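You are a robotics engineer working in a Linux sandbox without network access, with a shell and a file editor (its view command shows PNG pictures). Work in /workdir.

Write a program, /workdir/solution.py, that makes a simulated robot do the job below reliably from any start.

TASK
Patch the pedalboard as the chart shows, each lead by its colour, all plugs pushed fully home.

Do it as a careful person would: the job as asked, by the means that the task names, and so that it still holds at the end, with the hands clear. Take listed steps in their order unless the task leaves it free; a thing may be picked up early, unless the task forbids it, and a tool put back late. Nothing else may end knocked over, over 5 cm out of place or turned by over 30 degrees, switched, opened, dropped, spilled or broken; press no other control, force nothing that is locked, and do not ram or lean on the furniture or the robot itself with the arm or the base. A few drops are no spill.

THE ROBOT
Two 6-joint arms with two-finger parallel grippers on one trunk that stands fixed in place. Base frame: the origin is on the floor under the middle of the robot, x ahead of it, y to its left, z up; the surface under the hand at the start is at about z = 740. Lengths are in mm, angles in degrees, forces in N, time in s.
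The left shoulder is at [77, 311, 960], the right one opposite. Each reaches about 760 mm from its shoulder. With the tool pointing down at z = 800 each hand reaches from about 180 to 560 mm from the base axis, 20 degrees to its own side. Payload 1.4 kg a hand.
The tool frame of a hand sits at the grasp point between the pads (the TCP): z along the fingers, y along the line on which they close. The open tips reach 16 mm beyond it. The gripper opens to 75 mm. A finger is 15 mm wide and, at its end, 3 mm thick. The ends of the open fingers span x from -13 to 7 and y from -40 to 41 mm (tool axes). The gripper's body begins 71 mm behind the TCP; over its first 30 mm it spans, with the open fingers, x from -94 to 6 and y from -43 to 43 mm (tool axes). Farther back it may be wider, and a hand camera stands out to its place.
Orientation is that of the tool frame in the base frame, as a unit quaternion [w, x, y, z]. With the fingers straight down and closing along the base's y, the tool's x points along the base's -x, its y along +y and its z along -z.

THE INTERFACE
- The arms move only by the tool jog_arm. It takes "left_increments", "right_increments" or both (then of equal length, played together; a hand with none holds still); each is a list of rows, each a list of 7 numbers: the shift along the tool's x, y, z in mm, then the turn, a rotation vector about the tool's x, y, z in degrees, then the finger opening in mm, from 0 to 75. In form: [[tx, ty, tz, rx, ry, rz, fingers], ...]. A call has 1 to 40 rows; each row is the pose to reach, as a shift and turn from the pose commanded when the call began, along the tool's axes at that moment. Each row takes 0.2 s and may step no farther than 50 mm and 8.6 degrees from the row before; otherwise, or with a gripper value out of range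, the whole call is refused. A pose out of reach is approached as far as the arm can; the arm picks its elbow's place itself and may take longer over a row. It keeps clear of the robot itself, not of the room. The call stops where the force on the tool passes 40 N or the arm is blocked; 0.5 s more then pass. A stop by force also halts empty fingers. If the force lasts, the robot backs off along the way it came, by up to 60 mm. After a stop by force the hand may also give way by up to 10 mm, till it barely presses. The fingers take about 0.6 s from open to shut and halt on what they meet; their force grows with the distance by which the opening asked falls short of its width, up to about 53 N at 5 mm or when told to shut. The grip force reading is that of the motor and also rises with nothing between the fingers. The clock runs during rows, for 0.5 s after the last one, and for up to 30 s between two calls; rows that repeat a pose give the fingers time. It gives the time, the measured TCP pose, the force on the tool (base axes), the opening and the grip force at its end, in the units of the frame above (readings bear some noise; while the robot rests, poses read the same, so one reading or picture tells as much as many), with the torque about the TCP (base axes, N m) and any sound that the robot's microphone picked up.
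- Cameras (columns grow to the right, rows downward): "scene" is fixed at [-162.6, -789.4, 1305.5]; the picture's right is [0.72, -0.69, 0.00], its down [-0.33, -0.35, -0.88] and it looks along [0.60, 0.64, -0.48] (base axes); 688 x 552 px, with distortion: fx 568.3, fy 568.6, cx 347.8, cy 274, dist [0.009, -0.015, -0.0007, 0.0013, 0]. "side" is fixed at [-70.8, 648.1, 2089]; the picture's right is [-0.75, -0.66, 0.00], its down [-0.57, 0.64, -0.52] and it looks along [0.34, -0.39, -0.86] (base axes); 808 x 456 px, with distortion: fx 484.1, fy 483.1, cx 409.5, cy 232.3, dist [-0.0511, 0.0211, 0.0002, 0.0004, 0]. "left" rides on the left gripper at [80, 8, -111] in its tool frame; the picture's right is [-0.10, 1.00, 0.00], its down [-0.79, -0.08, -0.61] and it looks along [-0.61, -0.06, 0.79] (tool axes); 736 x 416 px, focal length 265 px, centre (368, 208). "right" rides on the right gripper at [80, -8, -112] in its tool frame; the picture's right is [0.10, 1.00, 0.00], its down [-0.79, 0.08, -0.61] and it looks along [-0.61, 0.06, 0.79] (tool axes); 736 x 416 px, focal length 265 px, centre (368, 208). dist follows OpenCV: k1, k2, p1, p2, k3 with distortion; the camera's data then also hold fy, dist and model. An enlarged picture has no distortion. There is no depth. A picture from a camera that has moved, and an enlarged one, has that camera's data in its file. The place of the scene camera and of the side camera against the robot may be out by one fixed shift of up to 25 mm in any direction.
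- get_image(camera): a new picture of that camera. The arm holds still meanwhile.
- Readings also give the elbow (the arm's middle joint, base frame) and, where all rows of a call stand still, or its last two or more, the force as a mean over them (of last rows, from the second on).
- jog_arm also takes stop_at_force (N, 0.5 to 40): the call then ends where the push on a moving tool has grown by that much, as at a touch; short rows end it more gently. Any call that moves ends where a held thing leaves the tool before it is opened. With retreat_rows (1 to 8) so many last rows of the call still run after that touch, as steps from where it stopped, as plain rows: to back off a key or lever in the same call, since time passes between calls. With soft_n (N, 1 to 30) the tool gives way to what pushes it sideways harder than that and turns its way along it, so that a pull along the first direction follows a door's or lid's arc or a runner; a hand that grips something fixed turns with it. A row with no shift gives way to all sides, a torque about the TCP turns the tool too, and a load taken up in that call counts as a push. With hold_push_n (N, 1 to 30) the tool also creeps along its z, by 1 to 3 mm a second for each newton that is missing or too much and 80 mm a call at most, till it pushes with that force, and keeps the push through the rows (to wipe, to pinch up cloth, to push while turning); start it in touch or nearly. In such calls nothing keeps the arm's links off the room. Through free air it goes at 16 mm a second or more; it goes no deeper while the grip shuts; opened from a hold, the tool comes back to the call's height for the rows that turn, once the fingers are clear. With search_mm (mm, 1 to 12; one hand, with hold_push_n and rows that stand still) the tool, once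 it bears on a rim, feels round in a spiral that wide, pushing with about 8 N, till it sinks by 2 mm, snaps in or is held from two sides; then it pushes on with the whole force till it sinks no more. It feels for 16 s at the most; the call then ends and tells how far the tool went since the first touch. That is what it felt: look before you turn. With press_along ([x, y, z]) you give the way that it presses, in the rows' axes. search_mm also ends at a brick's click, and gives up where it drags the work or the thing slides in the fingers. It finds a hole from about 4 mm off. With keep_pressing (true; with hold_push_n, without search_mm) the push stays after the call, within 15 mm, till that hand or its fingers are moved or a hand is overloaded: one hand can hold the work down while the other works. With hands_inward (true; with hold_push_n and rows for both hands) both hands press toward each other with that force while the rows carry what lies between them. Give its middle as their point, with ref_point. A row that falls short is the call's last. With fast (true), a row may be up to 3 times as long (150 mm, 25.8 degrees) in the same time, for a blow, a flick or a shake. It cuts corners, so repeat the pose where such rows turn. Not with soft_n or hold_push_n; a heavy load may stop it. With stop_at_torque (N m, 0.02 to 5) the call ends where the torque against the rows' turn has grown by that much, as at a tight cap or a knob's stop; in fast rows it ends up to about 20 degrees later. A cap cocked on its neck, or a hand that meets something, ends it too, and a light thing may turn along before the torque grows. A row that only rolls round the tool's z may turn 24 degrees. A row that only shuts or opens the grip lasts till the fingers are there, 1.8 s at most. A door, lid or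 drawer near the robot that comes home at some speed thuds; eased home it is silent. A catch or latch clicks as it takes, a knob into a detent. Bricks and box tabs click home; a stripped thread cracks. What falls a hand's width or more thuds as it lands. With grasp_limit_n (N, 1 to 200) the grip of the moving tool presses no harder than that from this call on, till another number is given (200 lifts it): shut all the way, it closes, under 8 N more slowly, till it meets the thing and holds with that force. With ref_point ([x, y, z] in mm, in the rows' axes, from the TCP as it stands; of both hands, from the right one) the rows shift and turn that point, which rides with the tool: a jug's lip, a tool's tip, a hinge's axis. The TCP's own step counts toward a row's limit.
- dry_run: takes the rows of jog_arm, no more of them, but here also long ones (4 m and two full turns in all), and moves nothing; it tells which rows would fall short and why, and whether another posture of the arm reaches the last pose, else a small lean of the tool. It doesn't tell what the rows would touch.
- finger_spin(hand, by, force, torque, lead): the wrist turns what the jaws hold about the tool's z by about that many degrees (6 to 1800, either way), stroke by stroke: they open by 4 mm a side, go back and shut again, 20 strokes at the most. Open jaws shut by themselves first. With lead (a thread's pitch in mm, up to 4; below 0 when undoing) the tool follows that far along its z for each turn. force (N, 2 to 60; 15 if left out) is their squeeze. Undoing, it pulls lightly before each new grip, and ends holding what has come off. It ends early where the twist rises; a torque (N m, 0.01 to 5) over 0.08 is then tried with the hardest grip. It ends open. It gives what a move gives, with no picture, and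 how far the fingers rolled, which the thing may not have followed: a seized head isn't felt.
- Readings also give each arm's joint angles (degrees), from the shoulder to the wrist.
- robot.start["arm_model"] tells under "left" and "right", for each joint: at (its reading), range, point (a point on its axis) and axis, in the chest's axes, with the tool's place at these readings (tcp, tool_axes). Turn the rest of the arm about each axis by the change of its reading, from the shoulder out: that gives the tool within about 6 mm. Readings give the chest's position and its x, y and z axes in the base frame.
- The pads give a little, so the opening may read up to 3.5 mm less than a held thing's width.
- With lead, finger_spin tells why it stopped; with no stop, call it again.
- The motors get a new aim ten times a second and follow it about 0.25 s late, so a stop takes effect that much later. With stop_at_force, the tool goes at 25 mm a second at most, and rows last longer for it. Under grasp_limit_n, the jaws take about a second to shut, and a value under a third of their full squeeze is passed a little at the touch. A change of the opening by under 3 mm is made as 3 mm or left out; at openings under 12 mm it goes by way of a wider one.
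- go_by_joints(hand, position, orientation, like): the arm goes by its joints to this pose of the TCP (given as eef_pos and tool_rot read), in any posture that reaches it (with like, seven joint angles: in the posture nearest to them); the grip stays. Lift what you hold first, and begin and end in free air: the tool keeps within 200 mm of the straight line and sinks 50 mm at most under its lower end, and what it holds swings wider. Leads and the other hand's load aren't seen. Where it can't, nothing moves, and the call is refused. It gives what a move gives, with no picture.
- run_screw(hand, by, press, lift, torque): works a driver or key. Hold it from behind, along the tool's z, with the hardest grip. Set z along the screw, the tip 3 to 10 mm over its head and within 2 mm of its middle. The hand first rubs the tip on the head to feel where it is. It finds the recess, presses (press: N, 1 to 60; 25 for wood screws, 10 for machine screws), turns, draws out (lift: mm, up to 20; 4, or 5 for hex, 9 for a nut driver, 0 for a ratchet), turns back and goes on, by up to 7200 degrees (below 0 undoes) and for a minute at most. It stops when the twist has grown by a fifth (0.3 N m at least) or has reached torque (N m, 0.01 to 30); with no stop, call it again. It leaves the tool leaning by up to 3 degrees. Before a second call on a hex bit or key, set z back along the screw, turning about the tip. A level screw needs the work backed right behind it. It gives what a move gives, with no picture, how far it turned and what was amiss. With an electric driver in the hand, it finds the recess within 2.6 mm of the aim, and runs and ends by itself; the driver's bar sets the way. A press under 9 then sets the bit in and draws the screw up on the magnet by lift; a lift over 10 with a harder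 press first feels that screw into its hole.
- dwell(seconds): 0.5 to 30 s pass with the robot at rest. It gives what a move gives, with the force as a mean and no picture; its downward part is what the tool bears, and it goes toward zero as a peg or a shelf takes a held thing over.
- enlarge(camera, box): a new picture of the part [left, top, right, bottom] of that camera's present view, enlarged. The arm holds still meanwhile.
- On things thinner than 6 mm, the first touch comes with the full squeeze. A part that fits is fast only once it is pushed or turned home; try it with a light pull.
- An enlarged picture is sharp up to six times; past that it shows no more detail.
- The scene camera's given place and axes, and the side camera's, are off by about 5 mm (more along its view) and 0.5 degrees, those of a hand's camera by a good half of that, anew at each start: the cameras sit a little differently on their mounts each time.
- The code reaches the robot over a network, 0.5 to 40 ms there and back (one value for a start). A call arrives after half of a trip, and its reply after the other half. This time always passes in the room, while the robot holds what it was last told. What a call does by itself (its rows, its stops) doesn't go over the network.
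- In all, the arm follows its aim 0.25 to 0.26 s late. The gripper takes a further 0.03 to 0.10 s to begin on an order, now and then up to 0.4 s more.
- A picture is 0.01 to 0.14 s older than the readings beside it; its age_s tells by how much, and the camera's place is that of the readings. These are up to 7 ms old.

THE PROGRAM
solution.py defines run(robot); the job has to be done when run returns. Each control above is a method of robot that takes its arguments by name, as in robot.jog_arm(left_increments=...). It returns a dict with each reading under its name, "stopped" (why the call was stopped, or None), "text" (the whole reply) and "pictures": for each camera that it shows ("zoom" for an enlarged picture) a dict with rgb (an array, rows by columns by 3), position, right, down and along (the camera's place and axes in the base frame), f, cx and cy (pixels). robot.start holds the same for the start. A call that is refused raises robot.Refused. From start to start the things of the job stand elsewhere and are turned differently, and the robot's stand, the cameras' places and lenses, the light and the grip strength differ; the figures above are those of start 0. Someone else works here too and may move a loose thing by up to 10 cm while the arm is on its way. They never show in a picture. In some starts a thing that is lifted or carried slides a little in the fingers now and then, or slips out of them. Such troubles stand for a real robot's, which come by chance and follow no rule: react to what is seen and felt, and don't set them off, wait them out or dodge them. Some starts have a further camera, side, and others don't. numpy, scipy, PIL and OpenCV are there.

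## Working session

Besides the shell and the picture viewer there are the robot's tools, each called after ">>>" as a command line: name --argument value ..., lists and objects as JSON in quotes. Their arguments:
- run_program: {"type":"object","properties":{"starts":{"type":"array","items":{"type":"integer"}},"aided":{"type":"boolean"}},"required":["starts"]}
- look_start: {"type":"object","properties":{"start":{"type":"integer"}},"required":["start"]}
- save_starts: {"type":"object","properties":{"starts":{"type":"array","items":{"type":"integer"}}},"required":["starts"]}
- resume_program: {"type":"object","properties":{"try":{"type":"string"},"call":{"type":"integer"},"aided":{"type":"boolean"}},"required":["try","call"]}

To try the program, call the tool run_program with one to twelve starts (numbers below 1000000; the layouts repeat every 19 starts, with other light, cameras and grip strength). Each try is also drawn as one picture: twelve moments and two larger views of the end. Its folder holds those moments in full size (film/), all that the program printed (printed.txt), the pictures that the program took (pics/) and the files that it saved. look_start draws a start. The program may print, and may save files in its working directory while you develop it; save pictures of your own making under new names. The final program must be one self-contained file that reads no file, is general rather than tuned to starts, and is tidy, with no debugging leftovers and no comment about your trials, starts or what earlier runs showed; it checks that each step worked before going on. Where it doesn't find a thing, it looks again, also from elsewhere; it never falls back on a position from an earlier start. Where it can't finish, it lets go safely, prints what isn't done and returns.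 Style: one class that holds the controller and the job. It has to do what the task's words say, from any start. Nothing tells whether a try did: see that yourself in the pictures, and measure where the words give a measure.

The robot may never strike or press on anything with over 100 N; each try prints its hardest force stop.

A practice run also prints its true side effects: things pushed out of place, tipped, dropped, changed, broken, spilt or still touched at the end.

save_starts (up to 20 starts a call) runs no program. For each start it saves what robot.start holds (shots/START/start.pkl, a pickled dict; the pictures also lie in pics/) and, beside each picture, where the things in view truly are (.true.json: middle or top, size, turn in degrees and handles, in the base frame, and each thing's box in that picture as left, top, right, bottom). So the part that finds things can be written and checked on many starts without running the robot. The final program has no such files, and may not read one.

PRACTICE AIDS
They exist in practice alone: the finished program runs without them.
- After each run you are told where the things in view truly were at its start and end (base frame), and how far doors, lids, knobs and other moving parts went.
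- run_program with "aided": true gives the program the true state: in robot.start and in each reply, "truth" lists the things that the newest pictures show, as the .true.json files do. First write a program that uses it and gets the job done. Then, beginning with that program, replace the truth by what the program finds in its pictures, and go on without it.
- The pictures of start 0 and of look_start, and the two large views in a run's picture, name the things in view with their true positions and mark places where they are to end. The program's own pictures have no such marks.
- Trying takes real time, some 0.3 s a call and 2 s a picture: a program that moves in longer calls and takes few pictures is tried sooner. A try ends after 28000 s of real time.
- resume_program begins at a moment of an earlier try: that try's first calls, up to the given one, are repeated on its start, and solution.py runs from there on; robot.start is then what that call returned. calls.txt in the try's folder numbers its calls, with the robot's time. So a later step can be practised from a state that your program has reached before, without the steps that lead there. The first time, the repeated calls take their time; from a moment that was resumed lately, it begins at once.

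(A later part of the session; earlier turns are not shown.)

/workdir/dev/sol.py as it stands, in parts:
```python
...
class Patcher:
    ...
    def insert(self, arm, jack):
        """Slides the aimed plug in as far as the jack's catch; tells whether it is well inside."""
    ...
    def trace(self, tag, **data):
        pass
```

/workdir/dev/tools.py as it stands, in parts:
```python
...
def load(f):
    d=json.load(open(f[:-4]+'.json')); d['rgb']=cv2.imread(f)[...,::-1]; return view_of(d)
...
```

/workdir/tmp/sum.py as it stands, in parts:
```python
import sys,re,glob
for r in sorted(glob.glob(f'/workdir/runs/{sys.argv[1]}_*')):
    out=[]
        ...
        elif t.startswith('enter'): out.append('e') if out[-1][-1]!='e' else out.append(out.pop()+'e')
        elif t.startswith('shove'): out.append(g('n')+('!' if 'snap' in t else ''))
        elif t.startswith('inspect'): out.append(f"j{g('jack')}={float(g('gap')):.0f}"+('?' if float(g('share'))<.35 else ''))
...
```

>>> run_program --starts '[1,2,4,5,6,8,9,10,11,13,16,17]' --aided true

```text
start 1: the program ran to its end; ended at 1473 s after 1429 calls; force stops 0; side effects: none; picture: runs/034_start1/film.png
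truly, at the start (base frame, mm): red pedal lead middle [572.0, 430.0, 745.0]; red patch plug middle [464.0, 465.0, 747.0], turned -98.0 degrees; red patch plug middle [463.0, 422.0, 747.0], turned -98.0 degrees; yellow pedal lead middle [592.0, -513.0, 744.0]; yellow patch plug middle [481.0, -527.0, 747.0], turned -72.0 degrees; yellow patch plug middle [494.0, -568.0, 747.0], turned -72.0 degrees; green pedal lead middle [468.0, -517.0, 743.0]; green patch plug middle [361.0, -545.0, 747.0], turned -65.0 degrees; green patch plug middle [379.0, -583.0, 747.0], turned -65.0 degrees; blue pedal lead middle [566.0, 368.0, 746.0]; blue patch plug middle [459.0, 355.0, 747.0], turned -71.0 degrees; blue patch plug middle [467.0, 312.0, 747.0], turned -69.0 degrees; pedalboard middle [525.0, -55.0, 789.0], turned -88.0 degrees; patching work board middle [510.0, -55.0, 751.0], turned -88.0 degrees
truly, at the end (base frame, mm): red pedal lead middle [376.0, 59.0, 784.0]; red patch plug middle [476.0, 14.0, 787.0], turned -88.0 degrees; red patch plug middle [471.0, 114.0, 787.0], turned -87.0 degrees; yellow pedal lead middle [381.0, -109.0, 764.0]; yellow patch plug middle [484.0, -186.0, 787.0], turned 92.0 degrees; yellow patch plug middle [477.0, -26.0, 787.0], turned 93.0 degrees; green pedal lead middle [381.0, -158.0, 766.0]; green patch plug middle [486.0, -226.0, 787.0], turned 92.0 degrees; green patch plug middle [480.0, -86.0, 787.0], turned 93.0 degrees; blue pedal lead middle [391.0, -30.0, 771.0]; blue patch plug middle [473.0, 74.0, 787.0], turned 93.0 degrees; blue patch plug middle [482.0, -126.0, 787.0], turned 92.0 degrees
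truly, parts that move: teal box front wall turns from 90 (shut) to 0 (open) degrees: -0 at the start, -0 to -0 on the way, -0 at the end; teal box right side turns from 90 (shut) to 0 (open) degrees: 0 at the start, 0 to 0 on the way, 0 at the end; teal box right front ear turns from 90 (shut) to 0 (open) degrees: -0 at the start, -0 to -0 on the way, -0 at the end; teal box inner wall turns from 90 (shut) to 0 (open) degrees: 0 at the start, 0 to 0 on the way, 0 at the end
All four leads are patched and their plugs are home.

start 2: the program ran to its end; ended at 1600 s after 1620 calls; force stops 1, the hardest at 40 N; side effects: none; picture: runs/034_start2/film.png
truly, at the start (base frame, mm): red pedal lead middle [378.0, 569.0, 743.0]; red patch plug middle [275.0, 529.0, 747.0], turned -58.0 degrees; red patch plug middle [297.0, 493.0, 747.0], turned -58.0 degrees; yellow pedal lead middle [454.0, -501.0, 743.0]; yellow patch plug middle [364.0, -434.0, 747.0], turned -116.0 degrees; yellow patch plug middle [347.0, -472.0, 747.0], turned -116.0 degrees; green pedal lead middle [520.0, -572.0, 745.0]; green patch plug middle [411.0, -554.0, 747.0], turned -91.0 degrees; green patch plug middle [410.0, -592.0, 747.0], turned -89.0 degrees; blue pedal lead middle [587.0, 494.0, 743.0]; blue patch plug middle [479.0, 468.0, 747.0], turned -66.0 degrees; blue patch plug middle [497.0, 430.0, 747.0], turned -66.0 degrees; pedalboard middle [447.0, -43.0, 789.0], turned -105.0 degrees; patching work board middle [432.0, -39.0, 751.0], turned -105.0 degrees
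truly, at the end (base frame, mm): red pedal lead middle [331.0, 113.0, 768.0]; red patch plug middle [420.0, 38.0, 787.0], turned 74.0 degrees; red patch plug middle [446.0, 134.0, 787.0], turned 74.0 degrees; yellow pedal lead middle [291.0, -43.0, 778.0]; yellow patch plug middle [367.0, -154.0, 787.0], turned 74.0 degrees; yellow patch plug middle [409.0, -1.0, 787.0], turned 75.0 degrees; green pedal lead middle [253.0, -227.0, 792.0]; green patch plug middle [356.0, -193.0, 787.0], turned 75.0 degrees; green patch plug middle [192.0, -279.0, 747.0], turned 88.0 degrees; blue pedal lead middle [331.0, 19.0, 773.0]; blue patch plug middle [436.0, 96.0, 787.0], turned 75.0 degrees; blue patch plug middle [383.0, -97.0, 787.0], turned 74.0 degrees
truly, parts that move: teal box left front ear turns from 90 (shut) to 0 (open) degrees: -0 at the start, -0 to -0 on the way, -0 at the end; teal box front wall turns from 90 (shut) to 0 (open) degrees: -0 at the start, -0 to -0 on the way, -0 at the end; teal box inner wall turns from 90 (shut) to 0 (open) degrees: 0 at the start, 0 to 0 on the way, 0 at the end; teal box left side turns from 90 (shut) to 0 (open) degrees: 0 at the start, 0 to 0 on the way, 0 at the end
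Not done: the green plug is not in reverb in.

start 4: the program ran to its end; ended at 1409 s after 1350 calls; force stops 0; side effects: none; picture: runs/034_start4/film.png
truly, at the start (base frame, mm): red pedal lead middle [510.0, 527.0, 743.0]; red patch plug middle [400.0, 544.0, 747.0], turned -88.0 degrees; red patch plug middle [402.0, 502.0, 747.0], turned -88.0 degrees; yellow pedal lead middle [537.0, -414.0, 743.0]; yellow patch plug middle [428.0, -434.0, 747.0], turned -69.0 degrees; yellow patch plug middle [443.0, -473.0, 747.0], turned -69.0 degrees; green pedal lead middle [617.0, -590.0, 743.0]; green patch plug middle [519.0, -536.0, 747.0], turned -108.0 degrees; green patch plug middle [507.0, -576.0, 747.0], turned -108.0 degrees; blue pedal lead middle [631.0, 428.0, 743.0]; blue patch plug middle [526.0, 463.0, 747.0], turned -98.0 degrees; blue patch plug middle [520.0, 422.0, 747.0], turned -98.0 degrees; pedalboard middle [530.0, -45.0, 789.0], turned -105.0 degrees; patching work board middle [516.0, -41.0, 751.0], turned -105.0 degrees
truly, at the end (base frame, mm): red pedal lead middle [425.0, 110.0, 776.0]; red patch plug middle [531.0, 131.0, 787.0], turned 75.0 degrees; red patch plug middle [505.0, 35.0, 787.0], turned 75.0 degrees; yellow pedal lead middle [377.0, -54.0, 764.0]; yellow patch plug middle [452.0, -158.0, 787.0], turned 74.0 degrees; yellow patch plug middle [494.0, -4.0, 787.0], turned 75.0 degrees; green pedal lead middle [362.0, -101.0, 765.0]; green patch plug middle [441.0, -197.0, 787.0], turned 74.0 degrees; green patch plug middle [478.0, -62.0, 787.0], turned 75.0 degrees; blue pedal lead middle [412.0, 18.0, 770.0]; blue patch plug middle [520.0, 92.0, 787.0], turned 75.0 degrees; blue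 patch plug middle [468.0, -100.0, 787.0], turned 74.0 degrees
truly, parts that move: teal box front wall turns from 90 (shut) to 0 (open) degrees: -0 at the start, -0 to -0 on the way, -0 at the end; teal box inner wall turns from 90 (shut) to 0 (open) degrees: 0 at the start, 0 to 0 on the way, 0 at the end; teal box right front ear turns from 90 (shut) to 0 (open) degrees: -0 at the start, -0 to -0 on the way, -0 at the end; teal box right side turns from 90 (shut) to 0 (open) degrees: 0 at the start, 0 to 0 on the way, 0 at the end
All four leads are patched and their plugs are home.

start 5: the program ran to its end; ended at 1222 s after 1243 calls; force stops 0; side effects: none; picture: runs/034_start5/film.png
truly, at the start (base frame, mm): red pedal lead middle [394.0, 434.0, 743.0]; red patch plug middle [310.0, 507.0, 747.0], turned -120.0 degrees; red patch plug middle [289.0, 470.0, 747.0], turned -120.0 degrees; yellow pedal lead middle [601.0, -411.0, 743.0]; yellow patch plug middle [497.0, -371.0, 747.0], turned -100.0 degrees; yellow patch plug middle [490.0, -412.0, 747.0], turned -100.0 degrees; green pedal lead middle [436.0, -496.0, 743.0]; green patch plug middle [330.0, -462.0, 747.0], turned -97.0 degrees; green patch plug middle [325.0, -504.0, 747.0], turned -97.0 degrees; blue pedal lead middle [640.0, 505.0, 743.0]; blue patch plug middle [533.0, 473.0, 747.0], turned -63.0 degrees; blue patch plug middle [552.0, 436.0, 747.0], turned -63.0 degrees
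truly, at the end (base frame, mm): red pedal lead middle [297.0, 112.0, 772.0]; red patch plug middle [396.0, 48.0, 787.0], turned 81.0 degrees; red patch plug middle [411.0, 146.0, 787.0], turned 82.0 degrees; yellow pedal lead middle [601.0, -411.0, 743.0]; yellow patch plug middle [497.0, -371.0, 747.0], turned -100.0 degrees; yellow patch plug middle [490.0, -412.0, 747.0], turned -100.0 degrees; green pedal lead middle [268.0, -103.0, 771.0]; green patch plug middle [360.0, -190.0, 787.0], turned 81.0 degrees; green patch plug middle [381.0, -52.0, 787.0], turned 82.0 degrees; blue pedal lead middle [310.0, 20.0, 772.0]; blue patch plug middle [405.0, 106.0, 787.0], turned 82.0 degrees; blue patch plug middle [375.0, -91.0, 787.0], turned 81.0 degrees
truly, parts that move: teal box right front ear turns from 90 (shut) to 0 (open) degrees: -0 at the start, -0 to -0 on the way, -0 at the end; teal box right side turns from 90 (shut) to 0 (open) degrees: 0 at the start, 0 to 0 on the way, 0 at the end; teal box right back ear turns from 90 (shut) to 0 (open) degrees: 0 at the start, 0 to 0 on the way, 0 at the end
Not done: the yellow plug is not in tuner out; the yellow plug is not in boost in.

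start 6: the program ran to its end; ended at 1426 s after 1424 calls; force stops 0; side effects: none; picture: runs/034_start6/film.png
truly, at the start (base frame, mm): red pedal lead middle [538.0, 536.0, 744.0]; red patch plug middle [429.0, 556.0, 747.0], turned -89.0 degrees; red patch plug middle [428.0, 513.0, 747.0], turned -89.0 degrees; yellow pedal lead middle [543.0, -519.0, 743.0]; yellow patch plug middle [452.0, -453.0, 747.0], turned -116.0 degrees; yellow patch plug middle [435.0, -491.0, 747.0], turned -115.0 degrees; green pedal lead middle [577.0, -556.0, 745.0]; green patch plug middle [469.0, -537.0, 747.0], turned -91.0 degrees; green patch plug middle [467.0, -580.0, 747.0], turned -87.0 degrees; blue pedal lead middle [409.0, 492.0, 743.0]; blue patch plug middle [303.0, 458.0, 747.0], turned -62.0 degrees; blue patch plug middle [323.0, 421.0, 747.0], turned -62.0 degrees; pedalboard middle [479.0, 48.0, 789.0], turned -102.0 degrees; patching work board middle [464.0, 51.0, 751.0], turned -102.0 degrees
truly, at the end (base frame, mm): red pedal lead middle [354.0, 196.0, 772.0]; red patch plug middle [448.0, 126.0, 787.0], turned 78.0 degrees; red patch plug middle [469.0, 223.0, 787.0], turned 79.0 degrees; yellow pedal lead middle [325.0, 17.0, 769.0]; yellow patch plug middle [408.0, -70.0, 787.0], turned 78.0 degrees; yellow patch plug middle [440.0, 86.0, 787.0], turned 79.0 degrees; green pedal lead middle [320.0, -5.0, 767.0]; green patch plug middle [400.0, -109.0, 787.0], turned 78.0 degrees; green patch plug middle [428.0, 28.0, 787.0], turned 78.0 degrees; blue pedal lead middle [350.0, 105.0, 764.0]; blue patch plug middle [420.0, -11.0, 787.0], turned 78.0 degrees; blue patch plug middle [460.0, 184.0, 787.0], turned 79.0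 degrees
truly, parts that move: teal box wall top turns from 90 (shut) to 0 (open) degrees: -0 at the start, -0 to -0 on the way, -0 at the end; teal box inner wall turns from 90 (shut) to 0 (open) degrees: 0 at the start, 0 to 0 on the way, 0 at the end
All four leads are patched and their plugs are home.

start 8: the program crashed; ended at 2026 s after 2100 calls; force stops 0; side effects: pb yellow lead is still touched; pb green lead is still touched; picture: runs/034_start8/film.png
truly, at the start (base frame, mm): red pedal lead middle [591.0, 554.0, 743.0]; red patch plug middle [493.0, 607.0, 747.0], turned -107.0 degrees; red patch plug middle [480.0, 567.0, 747.0], turned -107.0 degrees; yellow pedal lead middle [612.0, -329.0, 743.0]; yellow patch plug middle [508.0, -289.0, 747.0], turned -100.0 degrees; yellow patch plug middle [500.0, -330.0, 747.0], turned -100.0 degrees; green pedal lead middle [491.0, -431.0, 743.0]; green patch plug middle [380.0, -442.0, 747.0], turned -73.0 degrees; green patch plug middle [393.0, -482.0, 747.0], turned -73.0 degrees; blue pedal lead middle [452.0, 461.0, 743.0]; blue patch plug middle [355.0, 514.0, 747.0], turned -108.0 degrees; blue patch plug middle [342.0, 475.0, 747.0], turned -108.0 degrees
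truly, at the end (base frame, mm): red pedal lead middle [211.0, 208.0, 750.0]; red patch plug middle [132.0, 276.0, 747.0], turned -127.0 degrees; red patch plug middle [287.0, 204.0, 778.0], turned 86.0 degrees; yellow pedal lead middle [189.0, 94.0, 792.0]; yellow patch plug middle [276.0, 5.0, 779.0], turned 90.0 degrees; yellow patch plug middle [286.0, 165.0, 778.0], turned 88.0 degrees; green pedal lead middle [188.0, 50.0, 800.0]; green patch plug middle [274.0, -35.0, 779.0], turned 87.0 degrees; green patch plug middle [282.0, 105.0, 778.0], turned 88.0 degrees; blue pedal lead middle [211.0, 184.0, 763.0]; blue patch plug middle [292.0, 264.0, 777.0], turned 93.0 degrees; blue patch plug middle [280.0, 65.0, 779.0], turned 86.0 degrees; pedalboard middle [343.0, 131.0, 785.0], turned -93.0 degrees; patching work board middle [446.0, -1.0, 751.0], turned -89.0 degrees
truly, parts that move: teal box left front ear turns from 90 (shut) to 0 (open) degrees: -0 at the start, -0 to -0 on the way, -0 at the end; teal box left side turns from 90 (shut) to 0 (open) degrees: 0 at the start, 0 to 0 on the way, 0 at the end; teal box right front ear turns from 90 (shut) to 0 (open) degrees: -0 at the start, -0 to -0 on the way, -0 at the end; teal box right side turns from 90 (shut) to 0 (open) degrees: 0 at the start, 0 to 0 on the way, 0 at the end; teal box front wall turns from 90 (shut) to 0 (open) degrees: -0 at the start, -0 to -0 on the way, -0 at the end; teal box wall top turns from 90 (shut) to 0 (open) degrees: -0 at the start, -0 to -0 on the way, -0 at the end; teal box inner wall turns from 90 (shut) to 0 (open) degrees: 0 at the start, 0 to 0 on the way, 0 at the end
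Traceback (most recent call last):
  File "solution.py", line 1892, in run
    try: d.run()
         ~~~~~^^
  File "solution.py", line 1802, in run
    missing = self.work()
  File "solution.py", line 1791, in work
    self.patch(waiting.pop(0), waiting)
    ~~~~~~~~~~^^^^^^^^^^^^^^^^^^^^^^^^^
  File "solution.py", line 1753, in patch
    plugs, over = self.locate(colour, len(jacks))
                  ~~~~~~~~~~~^^^^^^^^^^^^^^^^^^^^
  File "solution.py", line 1843, in locate
    def locate(s,colour,count): s.snap('locate',colour=colour); return super().locate(colour,count)
                                                                       ~~~~~~~~~~~~~~^^^^^^^^^^^^^^
  File "solution.py", line 1148, in locate
    arm, view, maps = self.survey(visited[-1])
                      ~~~~~~~~~~~^^^^^^^^^^^^^
  File "solution.py", line 1116, in survey
    if self.joints_for(arm, place, axes, 3) is not None and self.travel(arm, place, axes):
                                                            ~~~~~~~~~~~^^^^^^^^^^^^^^^^^^
  File "solution.py", line 994, in travel
    path = self.route(arm, place, axes)
  File "solution.py", line 983, in route
    return self.arc(arm, place, axes)
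           ~~~~~~~~^^^^^^^^^^^^^^^^^^
  File "solution.py", line 991, in arc
    return path if self.rehearse((arm, self.orders_for(arm, path))) else None
                   ~~~~~~~~~~~~~^^^^^^^^^^^^^^^^^^^^^^^^^^^^^^^^^^^
  File "solution.py", line 791, in rehearse
    reply = self.robot.dry_run(**{arm.hand + "_increments": rows_for(arm, np.array(orders)[picks]) for arm, orders in tracks})
  File "solution.py", line 1864, in f
    if s.calls>getattr(s,'cap',1e9): raise RuntimeError('call cap')
                                     ^^^^^^^^^^^^^^^^^^^^^^^^^^^^^^
RuntimeError: call cap

start 9: the program ran to its end; ended at 1551 s after 1582 calls; force stops 0; side effects: none; picture: runs/034_start9/film.png
truly, at the start (base frame, mm): red pedal lead middle [407.0, 406.0, 743.0]; red patch plug middle [297.0, 392.0, 747.0], turned -72.0 degrees; red patch plug middle [310.0, 352.0, 747.0], turned -72.0 degrees; yellow pedal lead middle [421.0, -446.0, 743.0]; yellow patch plug middle [319.0, -491.0, 747.0], turned -55.0 degrees; yellow patch plug middle [343.0, -525.0, 747.0], turned -55.0 degrees; green pedal lead middle [541.0, -568.0, 743.0]; green patch plug middle [430.0, -578.0, 747.0], turned -74.0 degrees; green patch plug middle [442.0, -618.0, 747.0], turned -74.0 degrees; blue pedal lead middle [599.0, 395.0, 743.0]; blue patch plug middle [488.0, 390.0, 747.0], turned -77.0 degrees; blue patch plug middle [498.0, 349.0, 747.0], turned -77.0 degrees; pedalboard middle [462.0, -53.0, 789.0], turned -81.0 degrees; patching work board middle [447.0, -55.0, 751.0], turned -81.0 degrees
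truly, at the end (base frame, mm): red pedal lead middle [295.0, 37.0, 767.0]; red patch plug middle [407.0, 7.0, 787.0], turned 99.0 degrees; red patch plug middle [390.0, 105.0, 787.0], turned 100.0 degrees; yellow pedal lead middle [354.0, -118.0, 772.0]; yellow patch plug middle [440.0, -190.0, 787.0], turned 99.0 degrees; yellow patch plug middle [414.0, -32.0, 787.0], turned 100.0 degrees; green pedal lead middle [335.0, -176.0, 765.0]; green patch plug middle [447.0, -229.0, 787.0], turned 99.0 degrees; green patch plug middle [424.0, -92.0, 787.0], turned 100.0 degrees; blue pedal lead middle [324.0, -39.0, 763.0]; blue patch plug middle [430.0, -131.0, 787.0], turned 99.0 degrees; blue patch plug middle [395.0, 66.0, 787.0], turned 100.0 degrees
All four leads are patched and their plugs are home.

start 10: the program ran to its end; ended at 75 s after 83 calls; force stops 0; side effects: none; picture: runs/034_start10/film.png
truly, at the start (base frame, mm): red pedal lead middle [390.0, 301.0, 743.0]; red patch plug middle [290.0, 350.0, 747.0], turned -105.0 degrees; red patch plug middle [279.0, 309.0, 747.0], turned -105.0 degrees; yellow pedal lead middle [400.0, -595.0, 752.0]; yellow patch plug middle [309.0, -532.0, 747.0], turned -115.0 degrees; yellow patch plug middle [292.0, -570.0, 747.0], turned -115.0 degrees; green pedal lead middle [487.0, -566.0, 743.0]; green patch plug middle [378.0, -589.0, 747.0], turned -68.0 degrees; green patch plug middle [394.0, -627.0, 747.0], turned -68.0 degrees; blue pedal lead middle [597.0, 310.0, 743.0]; blue patch plug middle [505.0, 373.0, 747.0], turned -113.0 degrees; blue patch plug middle [488.0, 334.0, 747.0], turned -113.0 degrees; pedalboard middle [451.0, -112.0, 789.0], turned -86.0 degrees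; patching work board middle [436.0, -113.0, 751.0], turned -86.0 degrees
truly, at the end (base frame, mm): red pedal lead middle [390.0, 301.0, 743.0]; red patch plug middle [290.0, 350.0, 747.0], turned -105.0 degrees; red patch plug middle [279.0, 309.0, 747.0], turned -105.0 degrees; yellow pedal lead middle [400.0, -595.0, 752.0]; yellow patch plug middle [309.0, -532.0, 747.0], turned -115.0 degrees; yellow patch plug middle [292.0, -570.0, 747.0], turned -115.0 degrees; green pedal lead middle [487.0, -566.0, 743.0]; green patch plug middle [378.0, -589.0, 747.0], turned -68.0 degrees; green patch plug middle [394.0, -627.0, 747.0], turned -68.0 degrees; blue pedal lead middle [597.0, 310.0, 743.0]; blue patch plug middle [505.0, 373.0, 747.0], turned -113.0 degrees; blue patch plug middle [488.0, 334.0, 747.0], turned -113.0 degrees; pedalboard middle [451.0, -112.0, 789.0], turned -86.0 degrees
Not done: the chart could not be read.

start 11: the program ran to its end; ended at 1349 s after 1406 calls; force stops 1, the hardest at 40 N; side effects: none; picture: runs/034_start11/film.png
truly, at the start (base frame, mm): red pedal lead middle [385.0, 565.0, 743.0]; red patch plug middle [281.0, 527.0, 747.0], turned -59.0 degrees; red patch plug middle [303.0, 491.0, 747.0], turned -59.0 degrees; yellow pedal lead middle [601.0, -432.0, 743.0]; yellow patch plug middle [490.0, -429.0, 747.0], turned -80.0 degrees; yellow patch plug middle [497.0, -471.0, 747.0], turned -81.0 degrees; green pedal lead middle [374.0, -577.0, 743.0]; green patch plug middle [292.0, -501.0, 747.0], turned -122.0 degrees; green patch plug middle [270.0, -537.0, 747.0], turned -122.0 degrees; blue pedal lead middle [607.0, 448.0, 743.0]; blue patch plug middle [496.0, 444.0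, 747.0], turned -77.0 degrees; blue patch plug middle [506.0, 403.0, 747.0], turned -78.0 degrees; pedalboard middle [430.0, -3.0, 789.0], turned -99.0 degrees; patching work board middle [415.0, -1.0, 751.0], turned -99.0 degrees
truly, at the end (base frame, mm): red pedal lead middle [296.0, 138.0, 768.0]; red patch plug middle [393.0, 74.0, 787.0], turned 81.0 degrees; red patch plug middle [408.0, 172.0, 787.0], turned 82.0 degrees; yellow pedal lead middle [275.0, -29.0, 769.0]; yellow patch plug middle [363.0, -124.0, 787.0], turned 81.0 degrees; yellow patch plug middle [387.0, 34.0, 787.0], turned 82.0 degrees; green pedal lead middle [266.0, -78.0, 770.0]; green patch plug middle [357.0, -164.0, 787.0], turned 81.0 degrees; green patch plug middle [378.0, -26.0, 787.0], turned 82.0 degrees; blue pedal lead middle [294.0, 48.0, 769.0]; blue patch plug middle [372.0, -65.0, 787.0], turned 81.0 degrees; blue patch plug middle [402.0, 132.0, 787.0], turned 82.0 degrees
All four leads are patched and their plugs are home.

start 13: the program crashed; ended at 1873 s after 2100 calls; force stops 0; side effects: pb pedals was pushed out of place; pb red lead is still touched; pb yellow lead is still touched; pb green lead is still touched; picture: runs/034_start13/film.png
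truly, at the start (base frame, mm): red pedal lead middle [388.0, 526.0, 743.0]; red patch plug middle [279.0, 501.0, 747.0], turned -66.0 degrees; red patch plug middle [296.0, 463.0, 747.0], turned -66.0 degrees; yellow pedal lead middle [516.0, -444.0, 743.0]; yellow patch plug middle [405.0, -446.0, 747.0], turned -78.0 degrees; yellow patch plug middle [413.0, -487.0, 747.0], turned -78.0 degrees; green pedal lead middle [469.0, -560.0, 743.0]; green patch plug middle [359.0, -546.0, 747.0], turned -86.0 degrees; green patch plug middle [362.0, -587.0, 747.0], turned -87.0 degrees; blue pedal lead middle [600.0, 413.0, 743.0]; blue patch plug middle [498.0, 455.0, 747.0], turned -102.0 degrees; blue patch plug middle [489.0, 414.0, 747.0], turned -102.0 degrees; pedalboard middle [478.0, 54.0, 789.0], turned -80.0 degrees; patching work board middle [464.0, 52.0, 751.0], turned -80.0 degrees
truly, at the end (base frame, mm): red pedal lead middle [198.0, 284.0, 781.0]; red patch plug middle [299.0, 253.0, 747.0], turned 92.0 degrees; red patch plug middle [292.0, 317.0, 789.0], turned 76.0 degrees; yellow pedal lead middle [182.0, 225.0, 826.0]; yellow patch plug middle [244.0, 123.0, 789.0], turned 74.0 degrees; yellow patch plug middle [283.0, 278.0, 789.0], turned 76.0 degrees; green pedal lead middle [176.0, 177.0, 832.0]; green patch plug middle [234.0, 84.0, 789.0], turned 75.0 degrees; green patch plug middle [268.0, 220.0, 789.0], turned 75.0 degrees; blue pedal lead middle [192.0, 304.0, 781.0]; blue patch plug middle [308.0, 374.0, 789.0], turned -103.0 degrees; blue patch plug middle [258.0, 181.0, 789.0], turned -105.0 degrees; pedalboard middle [333.0, 234.0, 788.0], turned -104.0 degrees; patching work board middle [477.0, 54.0, 751.0], turned -80.0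 degrees; guitar pickup leaflet middle [349.0, 352.0, 558.0], turned -90.0 degrees
Traceback (most recent call last):
  File "solution.py", line 1892, in run
    try: d.run()
         ~~~~~^^
  File "solution.py", line 1802, in run
    missing = self.work()
  File "solution.py", line 1791, in work
    self.patch(waiting.pop(0), waiting)
    ~~~~~~~~~~^^^^^^^^^^^^^^^^^^^^^^^^^
  File "solution.py", line 1758, in patch
    elif not (self.advance(plugs, jacks, choosy=True) or self.tug(colour) or self.advance(plugs, jacks, choosy=False)):
              ~~~~~~~~~~~~^^^^^^^^^^^^^^^^^^^^^^^^^^^
  File "solution.py", line 1773, in advance
    if self.pick(arm, plug, 1, lean):
       ~~~~~~~~~^^^^^^^^^^^^^^^^^^^^
  File "solution.py", line 1237, in pick
    if not self.move(arm, place + (height + 1) * UP, axes, pace=10):
           ~~~~~~~~~^^^^^^^^^^^^^^^^^^^^^^^^^^^^^^^^^^^^^^^^^^^^^^^
  File "solution.py", line 930, in move
    return self.pass_through(arm, [(place, self.pose(arm)[1] if axes is None else axes)], pace)
           ~~~~~~~~~~~~~~~~~^^^^^^^^^^^^^^^^^^^^^^^^^^^^^^^^^^^^^^^^^^^^^^^^^^^^^^^^^^^^^^^^^^^
  File "solution.py", line 927, in pass_through
    return path is not None and self.follow(arm, path, pace)
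                                ~~~~~~~~~~~^^^^^^^^^^^^^^^^^
  File "solution.py", line 861, in follow
    if not self.sweep((arm, self.orders_for(arm, path)), pace=pace):
           ~~~~~~~~~~^^^^^^^^^^^^^^^^^^^^^^^^^^^^^^^^^^^^^^^^^^^^^^
  File "solution.py", line 847, in sweep
    return self.rehearse(*tracks) and self.send(*tracks)
           ~~~~~~~~~~~~~^^^^^^^^^
  File "solution.py", line 791, in rehearse
    reply = self.robot.dry_run(**{arm.hand + "_increments": rows_for(arm, np.array(orders)[picks]) for arm, orders in tracks})
  File "solution.py", line 1864, in f
    if s.calls>getattr(s,'cap',1e9): raise RuntimeError('call cap')
                                     ^^^^^^^^^^^^^^^^^^^^^^^^^^^^^^
RuntimeError: call cap

start 16: the program ran to its end; ended at 1308 s after 1315 calls; force stops 0; side effects: none; picture: runs/034_start16/film.png
truly, at the start (base frame, mm): red pedal lead middle [526.0, 573.0, 743.0]; red patch plug middle [415.0, 563.0, 747.0], turned -74.0 degrees; red patch plug middle [427.0, 522.0, 747.0], turned -74.0 degrees; yellow pedal lead middle [406.0, -552.0, 749.0]; yellow patch plug middle [323.0, -479.0, 747.0], turned -121.0 degrees; yellow patch plug middle [302.0, -515.0, 747.0], turned -121.0 degrees; green pedal lead middle [539.0, -515.0, 743.0]; green patch plug middle [431.0, -537.0, 747.0], turned -68.0 degrees; green patch plug middle [446.0, -576.0, 747.0], turned -68.0 degrees; blue pedal lead middle [519.0, 494.0, 743.0]; blue patch plug middle [411.0, 469.0, 747.0], turned -66.0 degrees; blue patch plug middle [428.0, 430.0, 747.0], turned -66.0 degrees; pedalboard middle [422.0, -27.0, 789.0], turned -83.0 degrees; patching work board middle [408.0, -29.0, 751.0], turned -83.0 degrees
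truly, at the end (base frame, mm): red pedal lead middle [257.0, 72.0, 770.0]; red patch plug middle [368.0, 37.0, 787.0], turned 97.0 degrees; red patch plug middle [356.0, 136.0, 787.0], turned 97.0 degrees; yellow pedal lead middle [280.0, -92.0, 771.0]; yellow patch plug middle [391.0, -162.0, 787.0], turned 96.0 degrees; yellow patch plug middle [372.0, -3.0, 787.0], turned 97.0 degrees; green pedal lead middle [284.0, -142.0, 771.0]; green patch plug middle [396.0, -202.0, 787.0], turned 96.0 degrees; green patch plug middle [379.0, -63.0, 787.0], turned 97.0 degrees; blue pedal lead middle [303.0, -15.0, 773.0]; blue patch plug middle [361.0, 96.0, 787.0], turned -81.0 degrees; blue patch plug middle [384.0, -102.0, 787.0], turned 96.0 degrees
truly, parts that move: teal box right front ear turns from 90 (shut) to 0 (open) degrees: -0 at the start, -0 to -0 on the way, -0 at the end; teal box right side turns from 90 (shut) to 0 (open) degrees: 0 at the start, 0 to 0 on the way, 0 at the end; teal box right back ear turns from 90 (shut) to 0 (open) degrees: 0 at the start, 0 to 0 on the way, 0 at the end
All four leads are patched and their plugs are home.

start 17: the program ran to its end; ended at 1350 s after 1414 calls; force stops 0; side effects: none; picture: runs/034_start17/film.png
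truly, at the start (base frame, mm): red pedal lead middle [409.0, 488.0, 744.0]; red patch plug middle [318.0, 502.0, 747.0], turned -113.0 degrees; red patch plug middle [302.0, 463.0, 747.0], turned -113.0 degrees; yellow pedal lead middle [427.0, -462.0, 743.0]; yellow patch plug middle [317.0, -447.0, 747.0], turned -87.0 degrees; yellow patch plug middle [319.0, -488.0, 747.0], turned -87.0 degrees; green pedal lead middle [494.0, -571.0, 743.0]; green patch plug middle [387.0, -543.0, 747.0], turned -94.0 degrees; green patch plug middle [384.0, -585.0, 747.0], turned -94.0 degrees; blue pedal lead middle [574.0, 488.0, 743.0]; blue patch plug middle [464.0, 486.0, 748.0], turned -78.0 degrees; blue patch plug middle [472.0, 445.0, 747.0], turned -78.0 degrees; pedalboard middle [459.0, 11.0, 789.0], turned -85.0 degrees; patching work board middle [444.0, 10.0, 751.0], turned -85.0 degrees
truly, at the end (base frame, mm): red pedal lead middle [303.0, 90.0, 775.0]; red patch plug middle [404.0, 77.0, 787.0], turned 95.0 degrees; red patch plug middle [395.0, 176.0, 787.0], turned 96.0 degrees; yellow pedal lead middle [315.0, -51.0, 767.0]; yellow patch plug middle [422.0, -123.0, 787.0], turned 95.0 degrees; yellow patch plug middle [408.0, 36.0, 787.0], turned 96.0 degrees; green pedal lead middle [317.0, -100.0, 769.0]; green patch plug middle [426.0, -162.0, 787.0], turned 95.0 degrees; green patch plug middle [413.0, -23.0, 787.0], turned 96.0 degrees; blue pedal lead middle [316.0, 28.0, 764.0]; blue patch plug middle [417.0, -63.0, 787.0], turned 95.0 degrees; blue patch plug middle [399.0, 136.0, 787.0], turned 96.0 degrees
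truly, parts that move: teal box inner wall turns from 90 (shut) to 0 (open) degrees: 0 at the start, 0 to 0 on the way, 0 at the end; teal box front wall turns from 90 (shut) to 0 (open) degrees: -0 at the start, -0 to -0 on the way, -0 at the end; teal box right front ear turns from 90 (shut) to 0 (open) degrees: -0 at the start, -0 to -0 on the way, -0 at the end; teal box right side turns from 90 (shut) to 0 (open) degrees: 0 at the start, 0 to 0 on the way, 0 at the end
All four leads are patched and their plugs are home.
```

```bash
cd /workdir && sed -i "s/elif t.startswith('shove'): out.append(g('n')+('!' if 'snap' in t else ''))/elif t.startswith('shove'):\n            if re.match(r'[\\\\d.]+\$',out[-1]): out.pop()\n            out.append(g('n')+('!' if 'snap' in t else ''))/" tmp/sum.py && sed -i "s/runs\/{sys.argv\[1\]}_\*/runs\/{sys.argv[1]}/" tmp/sum.py && for s in 8 13 2 5; do python3 tmp/sum.py 034_start$s | cut -c1-330; done
```

```text
== 034_start8 guess 
   49:L-b n2 pick-w13 lay 
   96:L-b n2 plan(l,18,j5) pick+w13 144:HELD 151:HELD 163:HELD 170:HELD stage guess 
   186:L-b n2 plan(l,24,j1) 
   197:L-b n2 plan(l,24,j1) pick+w13 aaa eee aa eee Dl 18.0! j1=-1 
   347:L-b n1 plan(l,24,j5) pick+w13 aa eee Dl j5=12 456:PH5 j5=12 Dr 19.5! j5=2 529:PH5 j5=2 Dr 26.0 j5=-1 
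   627:L-y n2 pick-w13 lay 
   673:L-y n2 plan(r,24,j3) pick+w13 aaa eee Dr 19.5! j3=-1 
   807:L-y n1 plan(r,24,j6) pick+w13 aaa eee Dr 20.0! j6=-0 
   949:L-g n2 pick-w13 lay 
   991:L-g n2 plan(r,24,j4) pick+w13 aaa eee Dr 18.5! j4=-1 
   1120:L-g n1 plan(r,24,j7) pick+w13 aa eee Dr 17.5! j7=-1 
   1239:L-r n2 plan(l,14,j2) 
   1259:L-r n2 pick-w13 lay 
   1307:L-r n2 plan(l,24,j2) x pick+w13 aaa eee aaaa eee Dl 26.0 j2=12 1483:PH2 j2=12 Dl 18.0! j2=0 
   1545:L-r n1 plan(r,24,j0) 
   1566:L-r n1 plan(r,24,j0) 
   1587:L-r n1 plan(r,24,j0) 
   1608:L-r n1 TUG w6.7 
   1642:L-r n1 plan(r,24,j0) 
   1657:L-r n1 plan(r,24,j0) 
   1674:L-r n1 plan(r,24,j0) 
   1691:L-r n1 TUG w3.6 1721:HELD 1722:REFUSED 1726:HELD 
   1730:L-r n1 plan(l,18,j0) pick+w13 1767:HELD 1774:HELD 1781:HELD 1788:HELD stage 1795:STOP stage guess guess guess guess 
   1817:L-r noway noway noway noway noway noway n0 1920:STOP guess guess guess guess guess guess guess guess j6=4 j7=4 1962:PH6 guess 1970:PH6 guess 1974:PH7 guess 1978:PH7 guess 
   1982:L-r noway noway n1 noway 
   2034:L-r noway noway noway noway n1 TUG noway 
   2086:L-r noway
== 034_start13 guess 
   72:L-b n2 
   91:L-b n2 pick-w13 lay 
   130:L-b n2 pick-w13 lay 
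   165:L-b n2 plan(l,24,j5) pick+w13 aaaa eee Dl j5=14 269:PH5 j5=14 Dr 23.5! j5=1 
   352:L-b n1 plan(l,18,j1) pick+w13 aaaa eee Dl 19.0! j1=-0 
   481:L-y n2 pick-w13 lay 
   535:L-y n2 plan(r,24,j3) pick+w13 aaa eee Dr 19.0! j3=0 
   660:L-y n1 plan(r,24,j6) pick+w12 aaa eee Dr 19.0! j6=-0 
   784:L-g n2 pick-w13 lay 
   840:L-g n2 plan(r,24,j4) pick+w13 aa eee Dr 19.5! j4=-0 
   962:L-g n1 plan(r,24,j7) pick+w13 aaaa eee Dr 19.5! j7=0 
   1119:L-r n2 pick-w13 lay 
   1161:L-r n2 plan(l,24,j2) pick+w13 aa eee Dl 17.0! j2=0 
   1271:L-r n1 plan(l,18,j0) x 
   1285:L-r n1 plan(l,14,j0) x 
   1296:L-r n1 plan(l,18,j0) x 
   1307:L-r n1 TUG w2.2 1334:HELD 
   1339:L-r n1 plan(l,18,j0) 1353:HELD 
   1354:L-r n1 plan(l,14,j0) 1368:HELD 
   1369:L-r n1 plan(l,14,j0) 1383:HELD 
   1384:L-r n1 TUG 1405:HELD w12.5 1411:HELD 
   1416:L-r n1 plan(l,18,j0) pick+w13 1451:HELD 
   1456:L-r noway noway n1 guess guess guess j0=0? j1=0? j2=-1 j3=-1 noway j4=-3 j5=-3? guess j6=-4 j7=-4? j7=-3? guess 
   1532:L-b n2 
   1563:L-g n1 plan(r,18,j7) x 
   1576:L-g n1 
   1588:L-g x noway noway n1 noway 
   1635:L-g noway noway noway noway n1 noway 
   1696:L-g n1 plan(r,14,j7) 
   1739:L-g n1 
   1749:L-r noway noway noway noway noway noway n0 j0=0? j1=-3 j2=-1 j3=-2 noway j4=-3 j5=-3 j6=-4? j7=-4 j6=-3? guess 
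   1888:L-y n1 noway 
   1902:L-y noway noway x x noway noway noway noway x x x x 2034:STOP n0 TUG noway 
   2058:L-y n1 plan(l,18,j6) x 
   2080:L-y n1 plan(r,14,j6)
== 034_start2 guess 
   49:L-b n2 pick-w13 lay 
   98:L-b n2 plan(l,24,j1) pick+w13 aa eee Dl 19.0 214:STOP 21.5! j1=-1 
   241:L-b n1 plan(l,24,j5) pick+w13 aaa eee Dl 20.0! j5=-0 
   390:L-y n2 pick-w13 lay 
   438:L-y n2 plan(r,24,j3) pick+w13 aaa eee Dr 16.5! j3=-0 
   557:L-y n1 plan(l,18,j6) pick+w13 aaaa eee Dl j6=12 660:PH6 j6=13 Dr 19.0! j6=1 
   736:L-g n2 pick-w13 lay 778:STOP stage 
   790:L-g n2 plan(r,18,j7) pick+w13 aa e aaa eee Dr 889:HELD j7=13 896:PH7 j7=13 Dr 18.5! j7=1 
   958:L-g n1 TUG noway 
   985:L-g n1 TUG noway 
   1005:L-g n1 TUG noway 
   1025:L-g n1 TUG noway 
   1046:L-g n1 TUG noway 
   1067:L-g n1 TUG noway 
   1088:L-g n1 TUG 1109:STOP 
   1110:L-g n1 TUG noway 
   1131:L-g n1 TUG noway 
   1152:L-g n1 TUG noway 
   1173:L-g n1 TUG w4.6 
   1204:L-r n2 pick-w13 lay 
   1257:L-r n2 plan(l,24,j2) pick+w13 aa eee Dl 20.5! j2=-0 
   1379:L-r n1 plan(l,24,j0) pick+w13 aa eee Dl 17.0! j0=-0 j0=-0 j1=-0 j2=-0 j3=-1 j4=0? j5=-0 j6=-0 j7=-0 
   1514:L-g n1 j0=-0 j1=-1 j2=-0 j3=-1 j4=0? j5=-0 j6=-0 j7=-0 
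   1553:L-g n1 TUG noway 
   1573:L-g n1 j0=-0 j1=-1 j2=-0 j3=-1 j4=0? j5=-0 j6=-0 j7=-0
== 034_start5 guess 
   64:L-b n2 pick-w13 lay 
   108:L-b n2 plan(l,24,j1) pick+w13 aa eee Dl 17.0! j1=-1 
   236:L-b n1 plan(l,18,j5) pick+w13 aaa eee Dl 17.5! j5=-0 
   374:L-y n2 
   400:L-g n2 pick-w13 lay 
   444:L-g n2 plan(r,18,j4) pick+w13 aaa eee Dr 21.0! j4=-1 
   597:L-g n1 plan(l,24,j7) pick+w12 650:HELD 657:HELD aaa eee Dl j7=21 713:PH7 j7=21 Dr 18.5! j7=-1 
   780:L-r n2 plan(l,18,j2) pick+w13 aa eee Dl 893:STOP j2=13 902:PH2 j2=13 Dl 24.5! j2=0 
   986:L-r n1 plan(l,24,j0) pick+w13 aaa eee Dl 20.0! j0=-1? j0=-1 j0=-1 j1=-0 j2=-0 j3=0? j4=-1 j5=-1 j6=0? j7=-0 
   1157:L-y n2 j0=-1 j1=-1 j2=-0 j3=0? j4=-1 j5=-1 j6=0? j7=-0 
   1197:L-y n2 j0=-1 j1=-1 j2=-0 j3=0? j4=-1 j5=-1 j6=0? j7=-0
```

View /workdir/runs/034_start8/film.png

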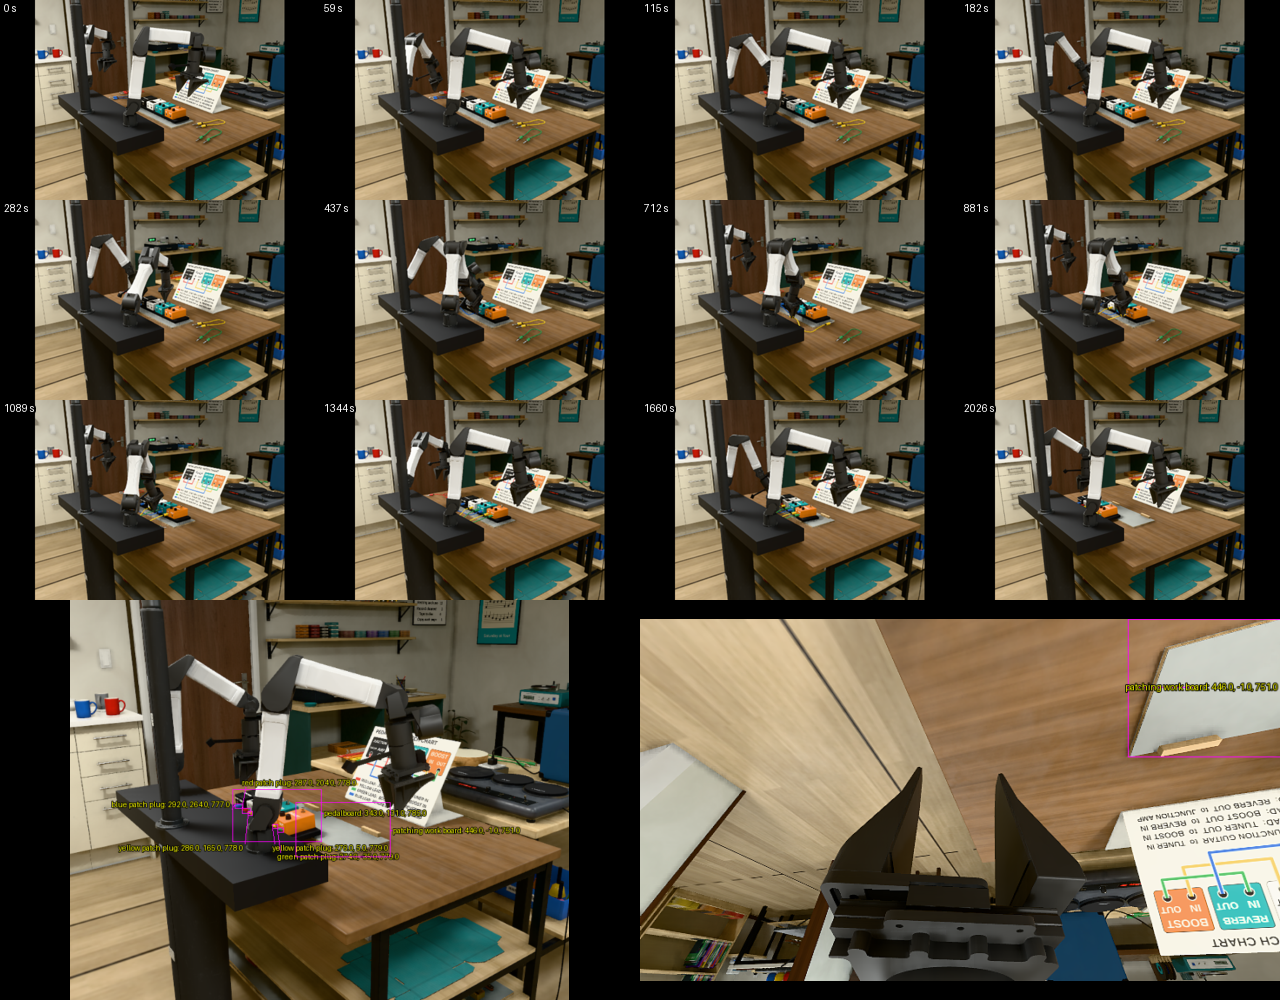

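```bash
cd /workdir && cat > tmp/m5.py <<'E'
import sys; sys.path.insert(0,'dev')
from tools import *
R=[];ends=[]
for r in sorted(glob.glob('runs/034_*')):
    tr=pickle.load(open(r+'/trace.pkl','rb'))
    for t in tr:
        if t['tag']=='shove':
            ev=t['gain']>2.2 or 'snap' in t['heard']
            R.append([ev,t['n'],*t['b'],t['fz'],abs(t['y'][4]),t['y'][3],t['ok'],t['gain']])
            if 'snap' in t['heard']: ends.append(t['n'])
R=np.array(R,float); print(len(R),R[:,0].sum(),'snap n',np.percentile(ends,[0,10,25,50,75,90,100]))
for name,c in (('b4',2),('b5',3),('b6',4),('fz',5)):
    print(name,[(v,int((R[:,c]==v).sum()),round(R[R[:,c]==v,0].mean(),2)) for v in np.unique(R[:,c])])
side=R[:,6]>8
print('side b5',[(v,round(R[side&(R[:,3]==v),0].mean(),2)) for v in (-3,0,3)],'straight b5',[(v,round(R[~side&(R[:,3]==v),0].mean(),2)) for v in (-3,0,3)])
X=np.c_[np.ones(len(R)),R[:,1]-19,R[:,2],R[:,2]**2,R[:,3]*side,R[:,3]**2,R[:,4],R[:,4]**2,R[:,5],R[:,5]**2,side,R[:,2]*R[:,5]];y=R[:,0];w=np.zeros(X.shape[1])
m=R[:,1]<23;X,y=X[m],y[m]
for _ in range(30):
    p=1/(1+np.exp(-X@w));H=(X*(p*(1-p))[:,None]).T@X+1e-3*np.eye(len(w));w+=np.linalg.solve(H,X.T@(y-p))
for n,a,b in zip('1 n b4 b4² b5side b5² b6 b6² fz fz² side b4fz'.split(),w,np.sqrt(np.diag(np.linalg.inv(H)))): print(n,round(a,3),'±',round(b,3))
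E
python3 tmp/m5.py
```

```text
780 141.0 snap n [16.  17.  17.5 19.  20.  22.4 26. ]
b4 [(np.float64(-6.0), 132, np.float64(0.08)), (np.float64(-3.0), 173, np.float64(0.11)), (np.float64(0.0), 154, np.float64(0.1)), (np.float64(3.0), 155, np.float64(0.21)), (np.float64(6.0), 166, np.float64(0.37))]
b5 [(np.float64(-3.0), 260, np.float64(0.17)), (np.float64(0.0), 268, np.float64(0.19)), (np.float64(3.0), 252, np.float64(0.18))]
b6 [(np.float64(-2.0), 256, np.float64(0.19)), (np.float64(0.0), 254, np.float64(0.2)), (np.float64(2.0), 270, np.float64(0.15))]
fz [(np.float64(-3.0), 270, np.float64(0.2)), (np.float64(0.0), 262, np.float64(0.15)), (np.float64(3.0), 248, np.float64(0.19))]
side b5 [(-3, np.float64(0.18)), (0, np.float64(0.18)), (3, np.float64(0.21))] straight b5 [(-3, np.float64(0.15)), (0, np.float64(0.22)), (3, np.float64(0.14))]
1 -1.866 ± 0.336
n 0.182 ± 0.058
b4 0.165 ± 0.027
b4² 0.016 ± 0.007
b5side 0.009 ± 0.055
b5² -0.01 ± 0.024
b6 -0.134 ± 0.065
b6² -0.078 ± 0.054
fz 0.006 ± 0.046
fz² 0.027 ± 0.025
side 0.159 ± 0.214
b4fz -0.007 ± 0.01
```

```bash
cd /workdir && python3 - <<'E'
import json,glob,numpy as np
for s in range(19):
    T={}
    for f in glob.glob(f'shots/{s}/pics/*.true.json'):
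        d=json.load(open(f)); d=d if isinstance(d,list) else d.get('things',d)
        for t in d: T[t['name']]=t
    b,c=T.get('pedalboard'),T.get('patch chart')
    if s==0: print([ (k,v.get('size')) for k,v in T.items() if 'plug' not in k and 'teal' not in k][:14]); print(c)
    if b and c:
        a=np.radians(b['yaw']+90);R=np.array([[np.cos(a),-np.sin(a)],[np.sin(a),np.cos(a)]])
        print(s,b['centre'],b['yaw'],'chart',c['centre'],c['yaw'],c.get('size'),((np.array(c['centre'][:2])-b['centre'][:2])@R).round())
E
```

```text
[('red pedal lead', None), ('yellow pedal lead', None), ('green pedal lead', None), ('blue pedal lead', None)]
None
```

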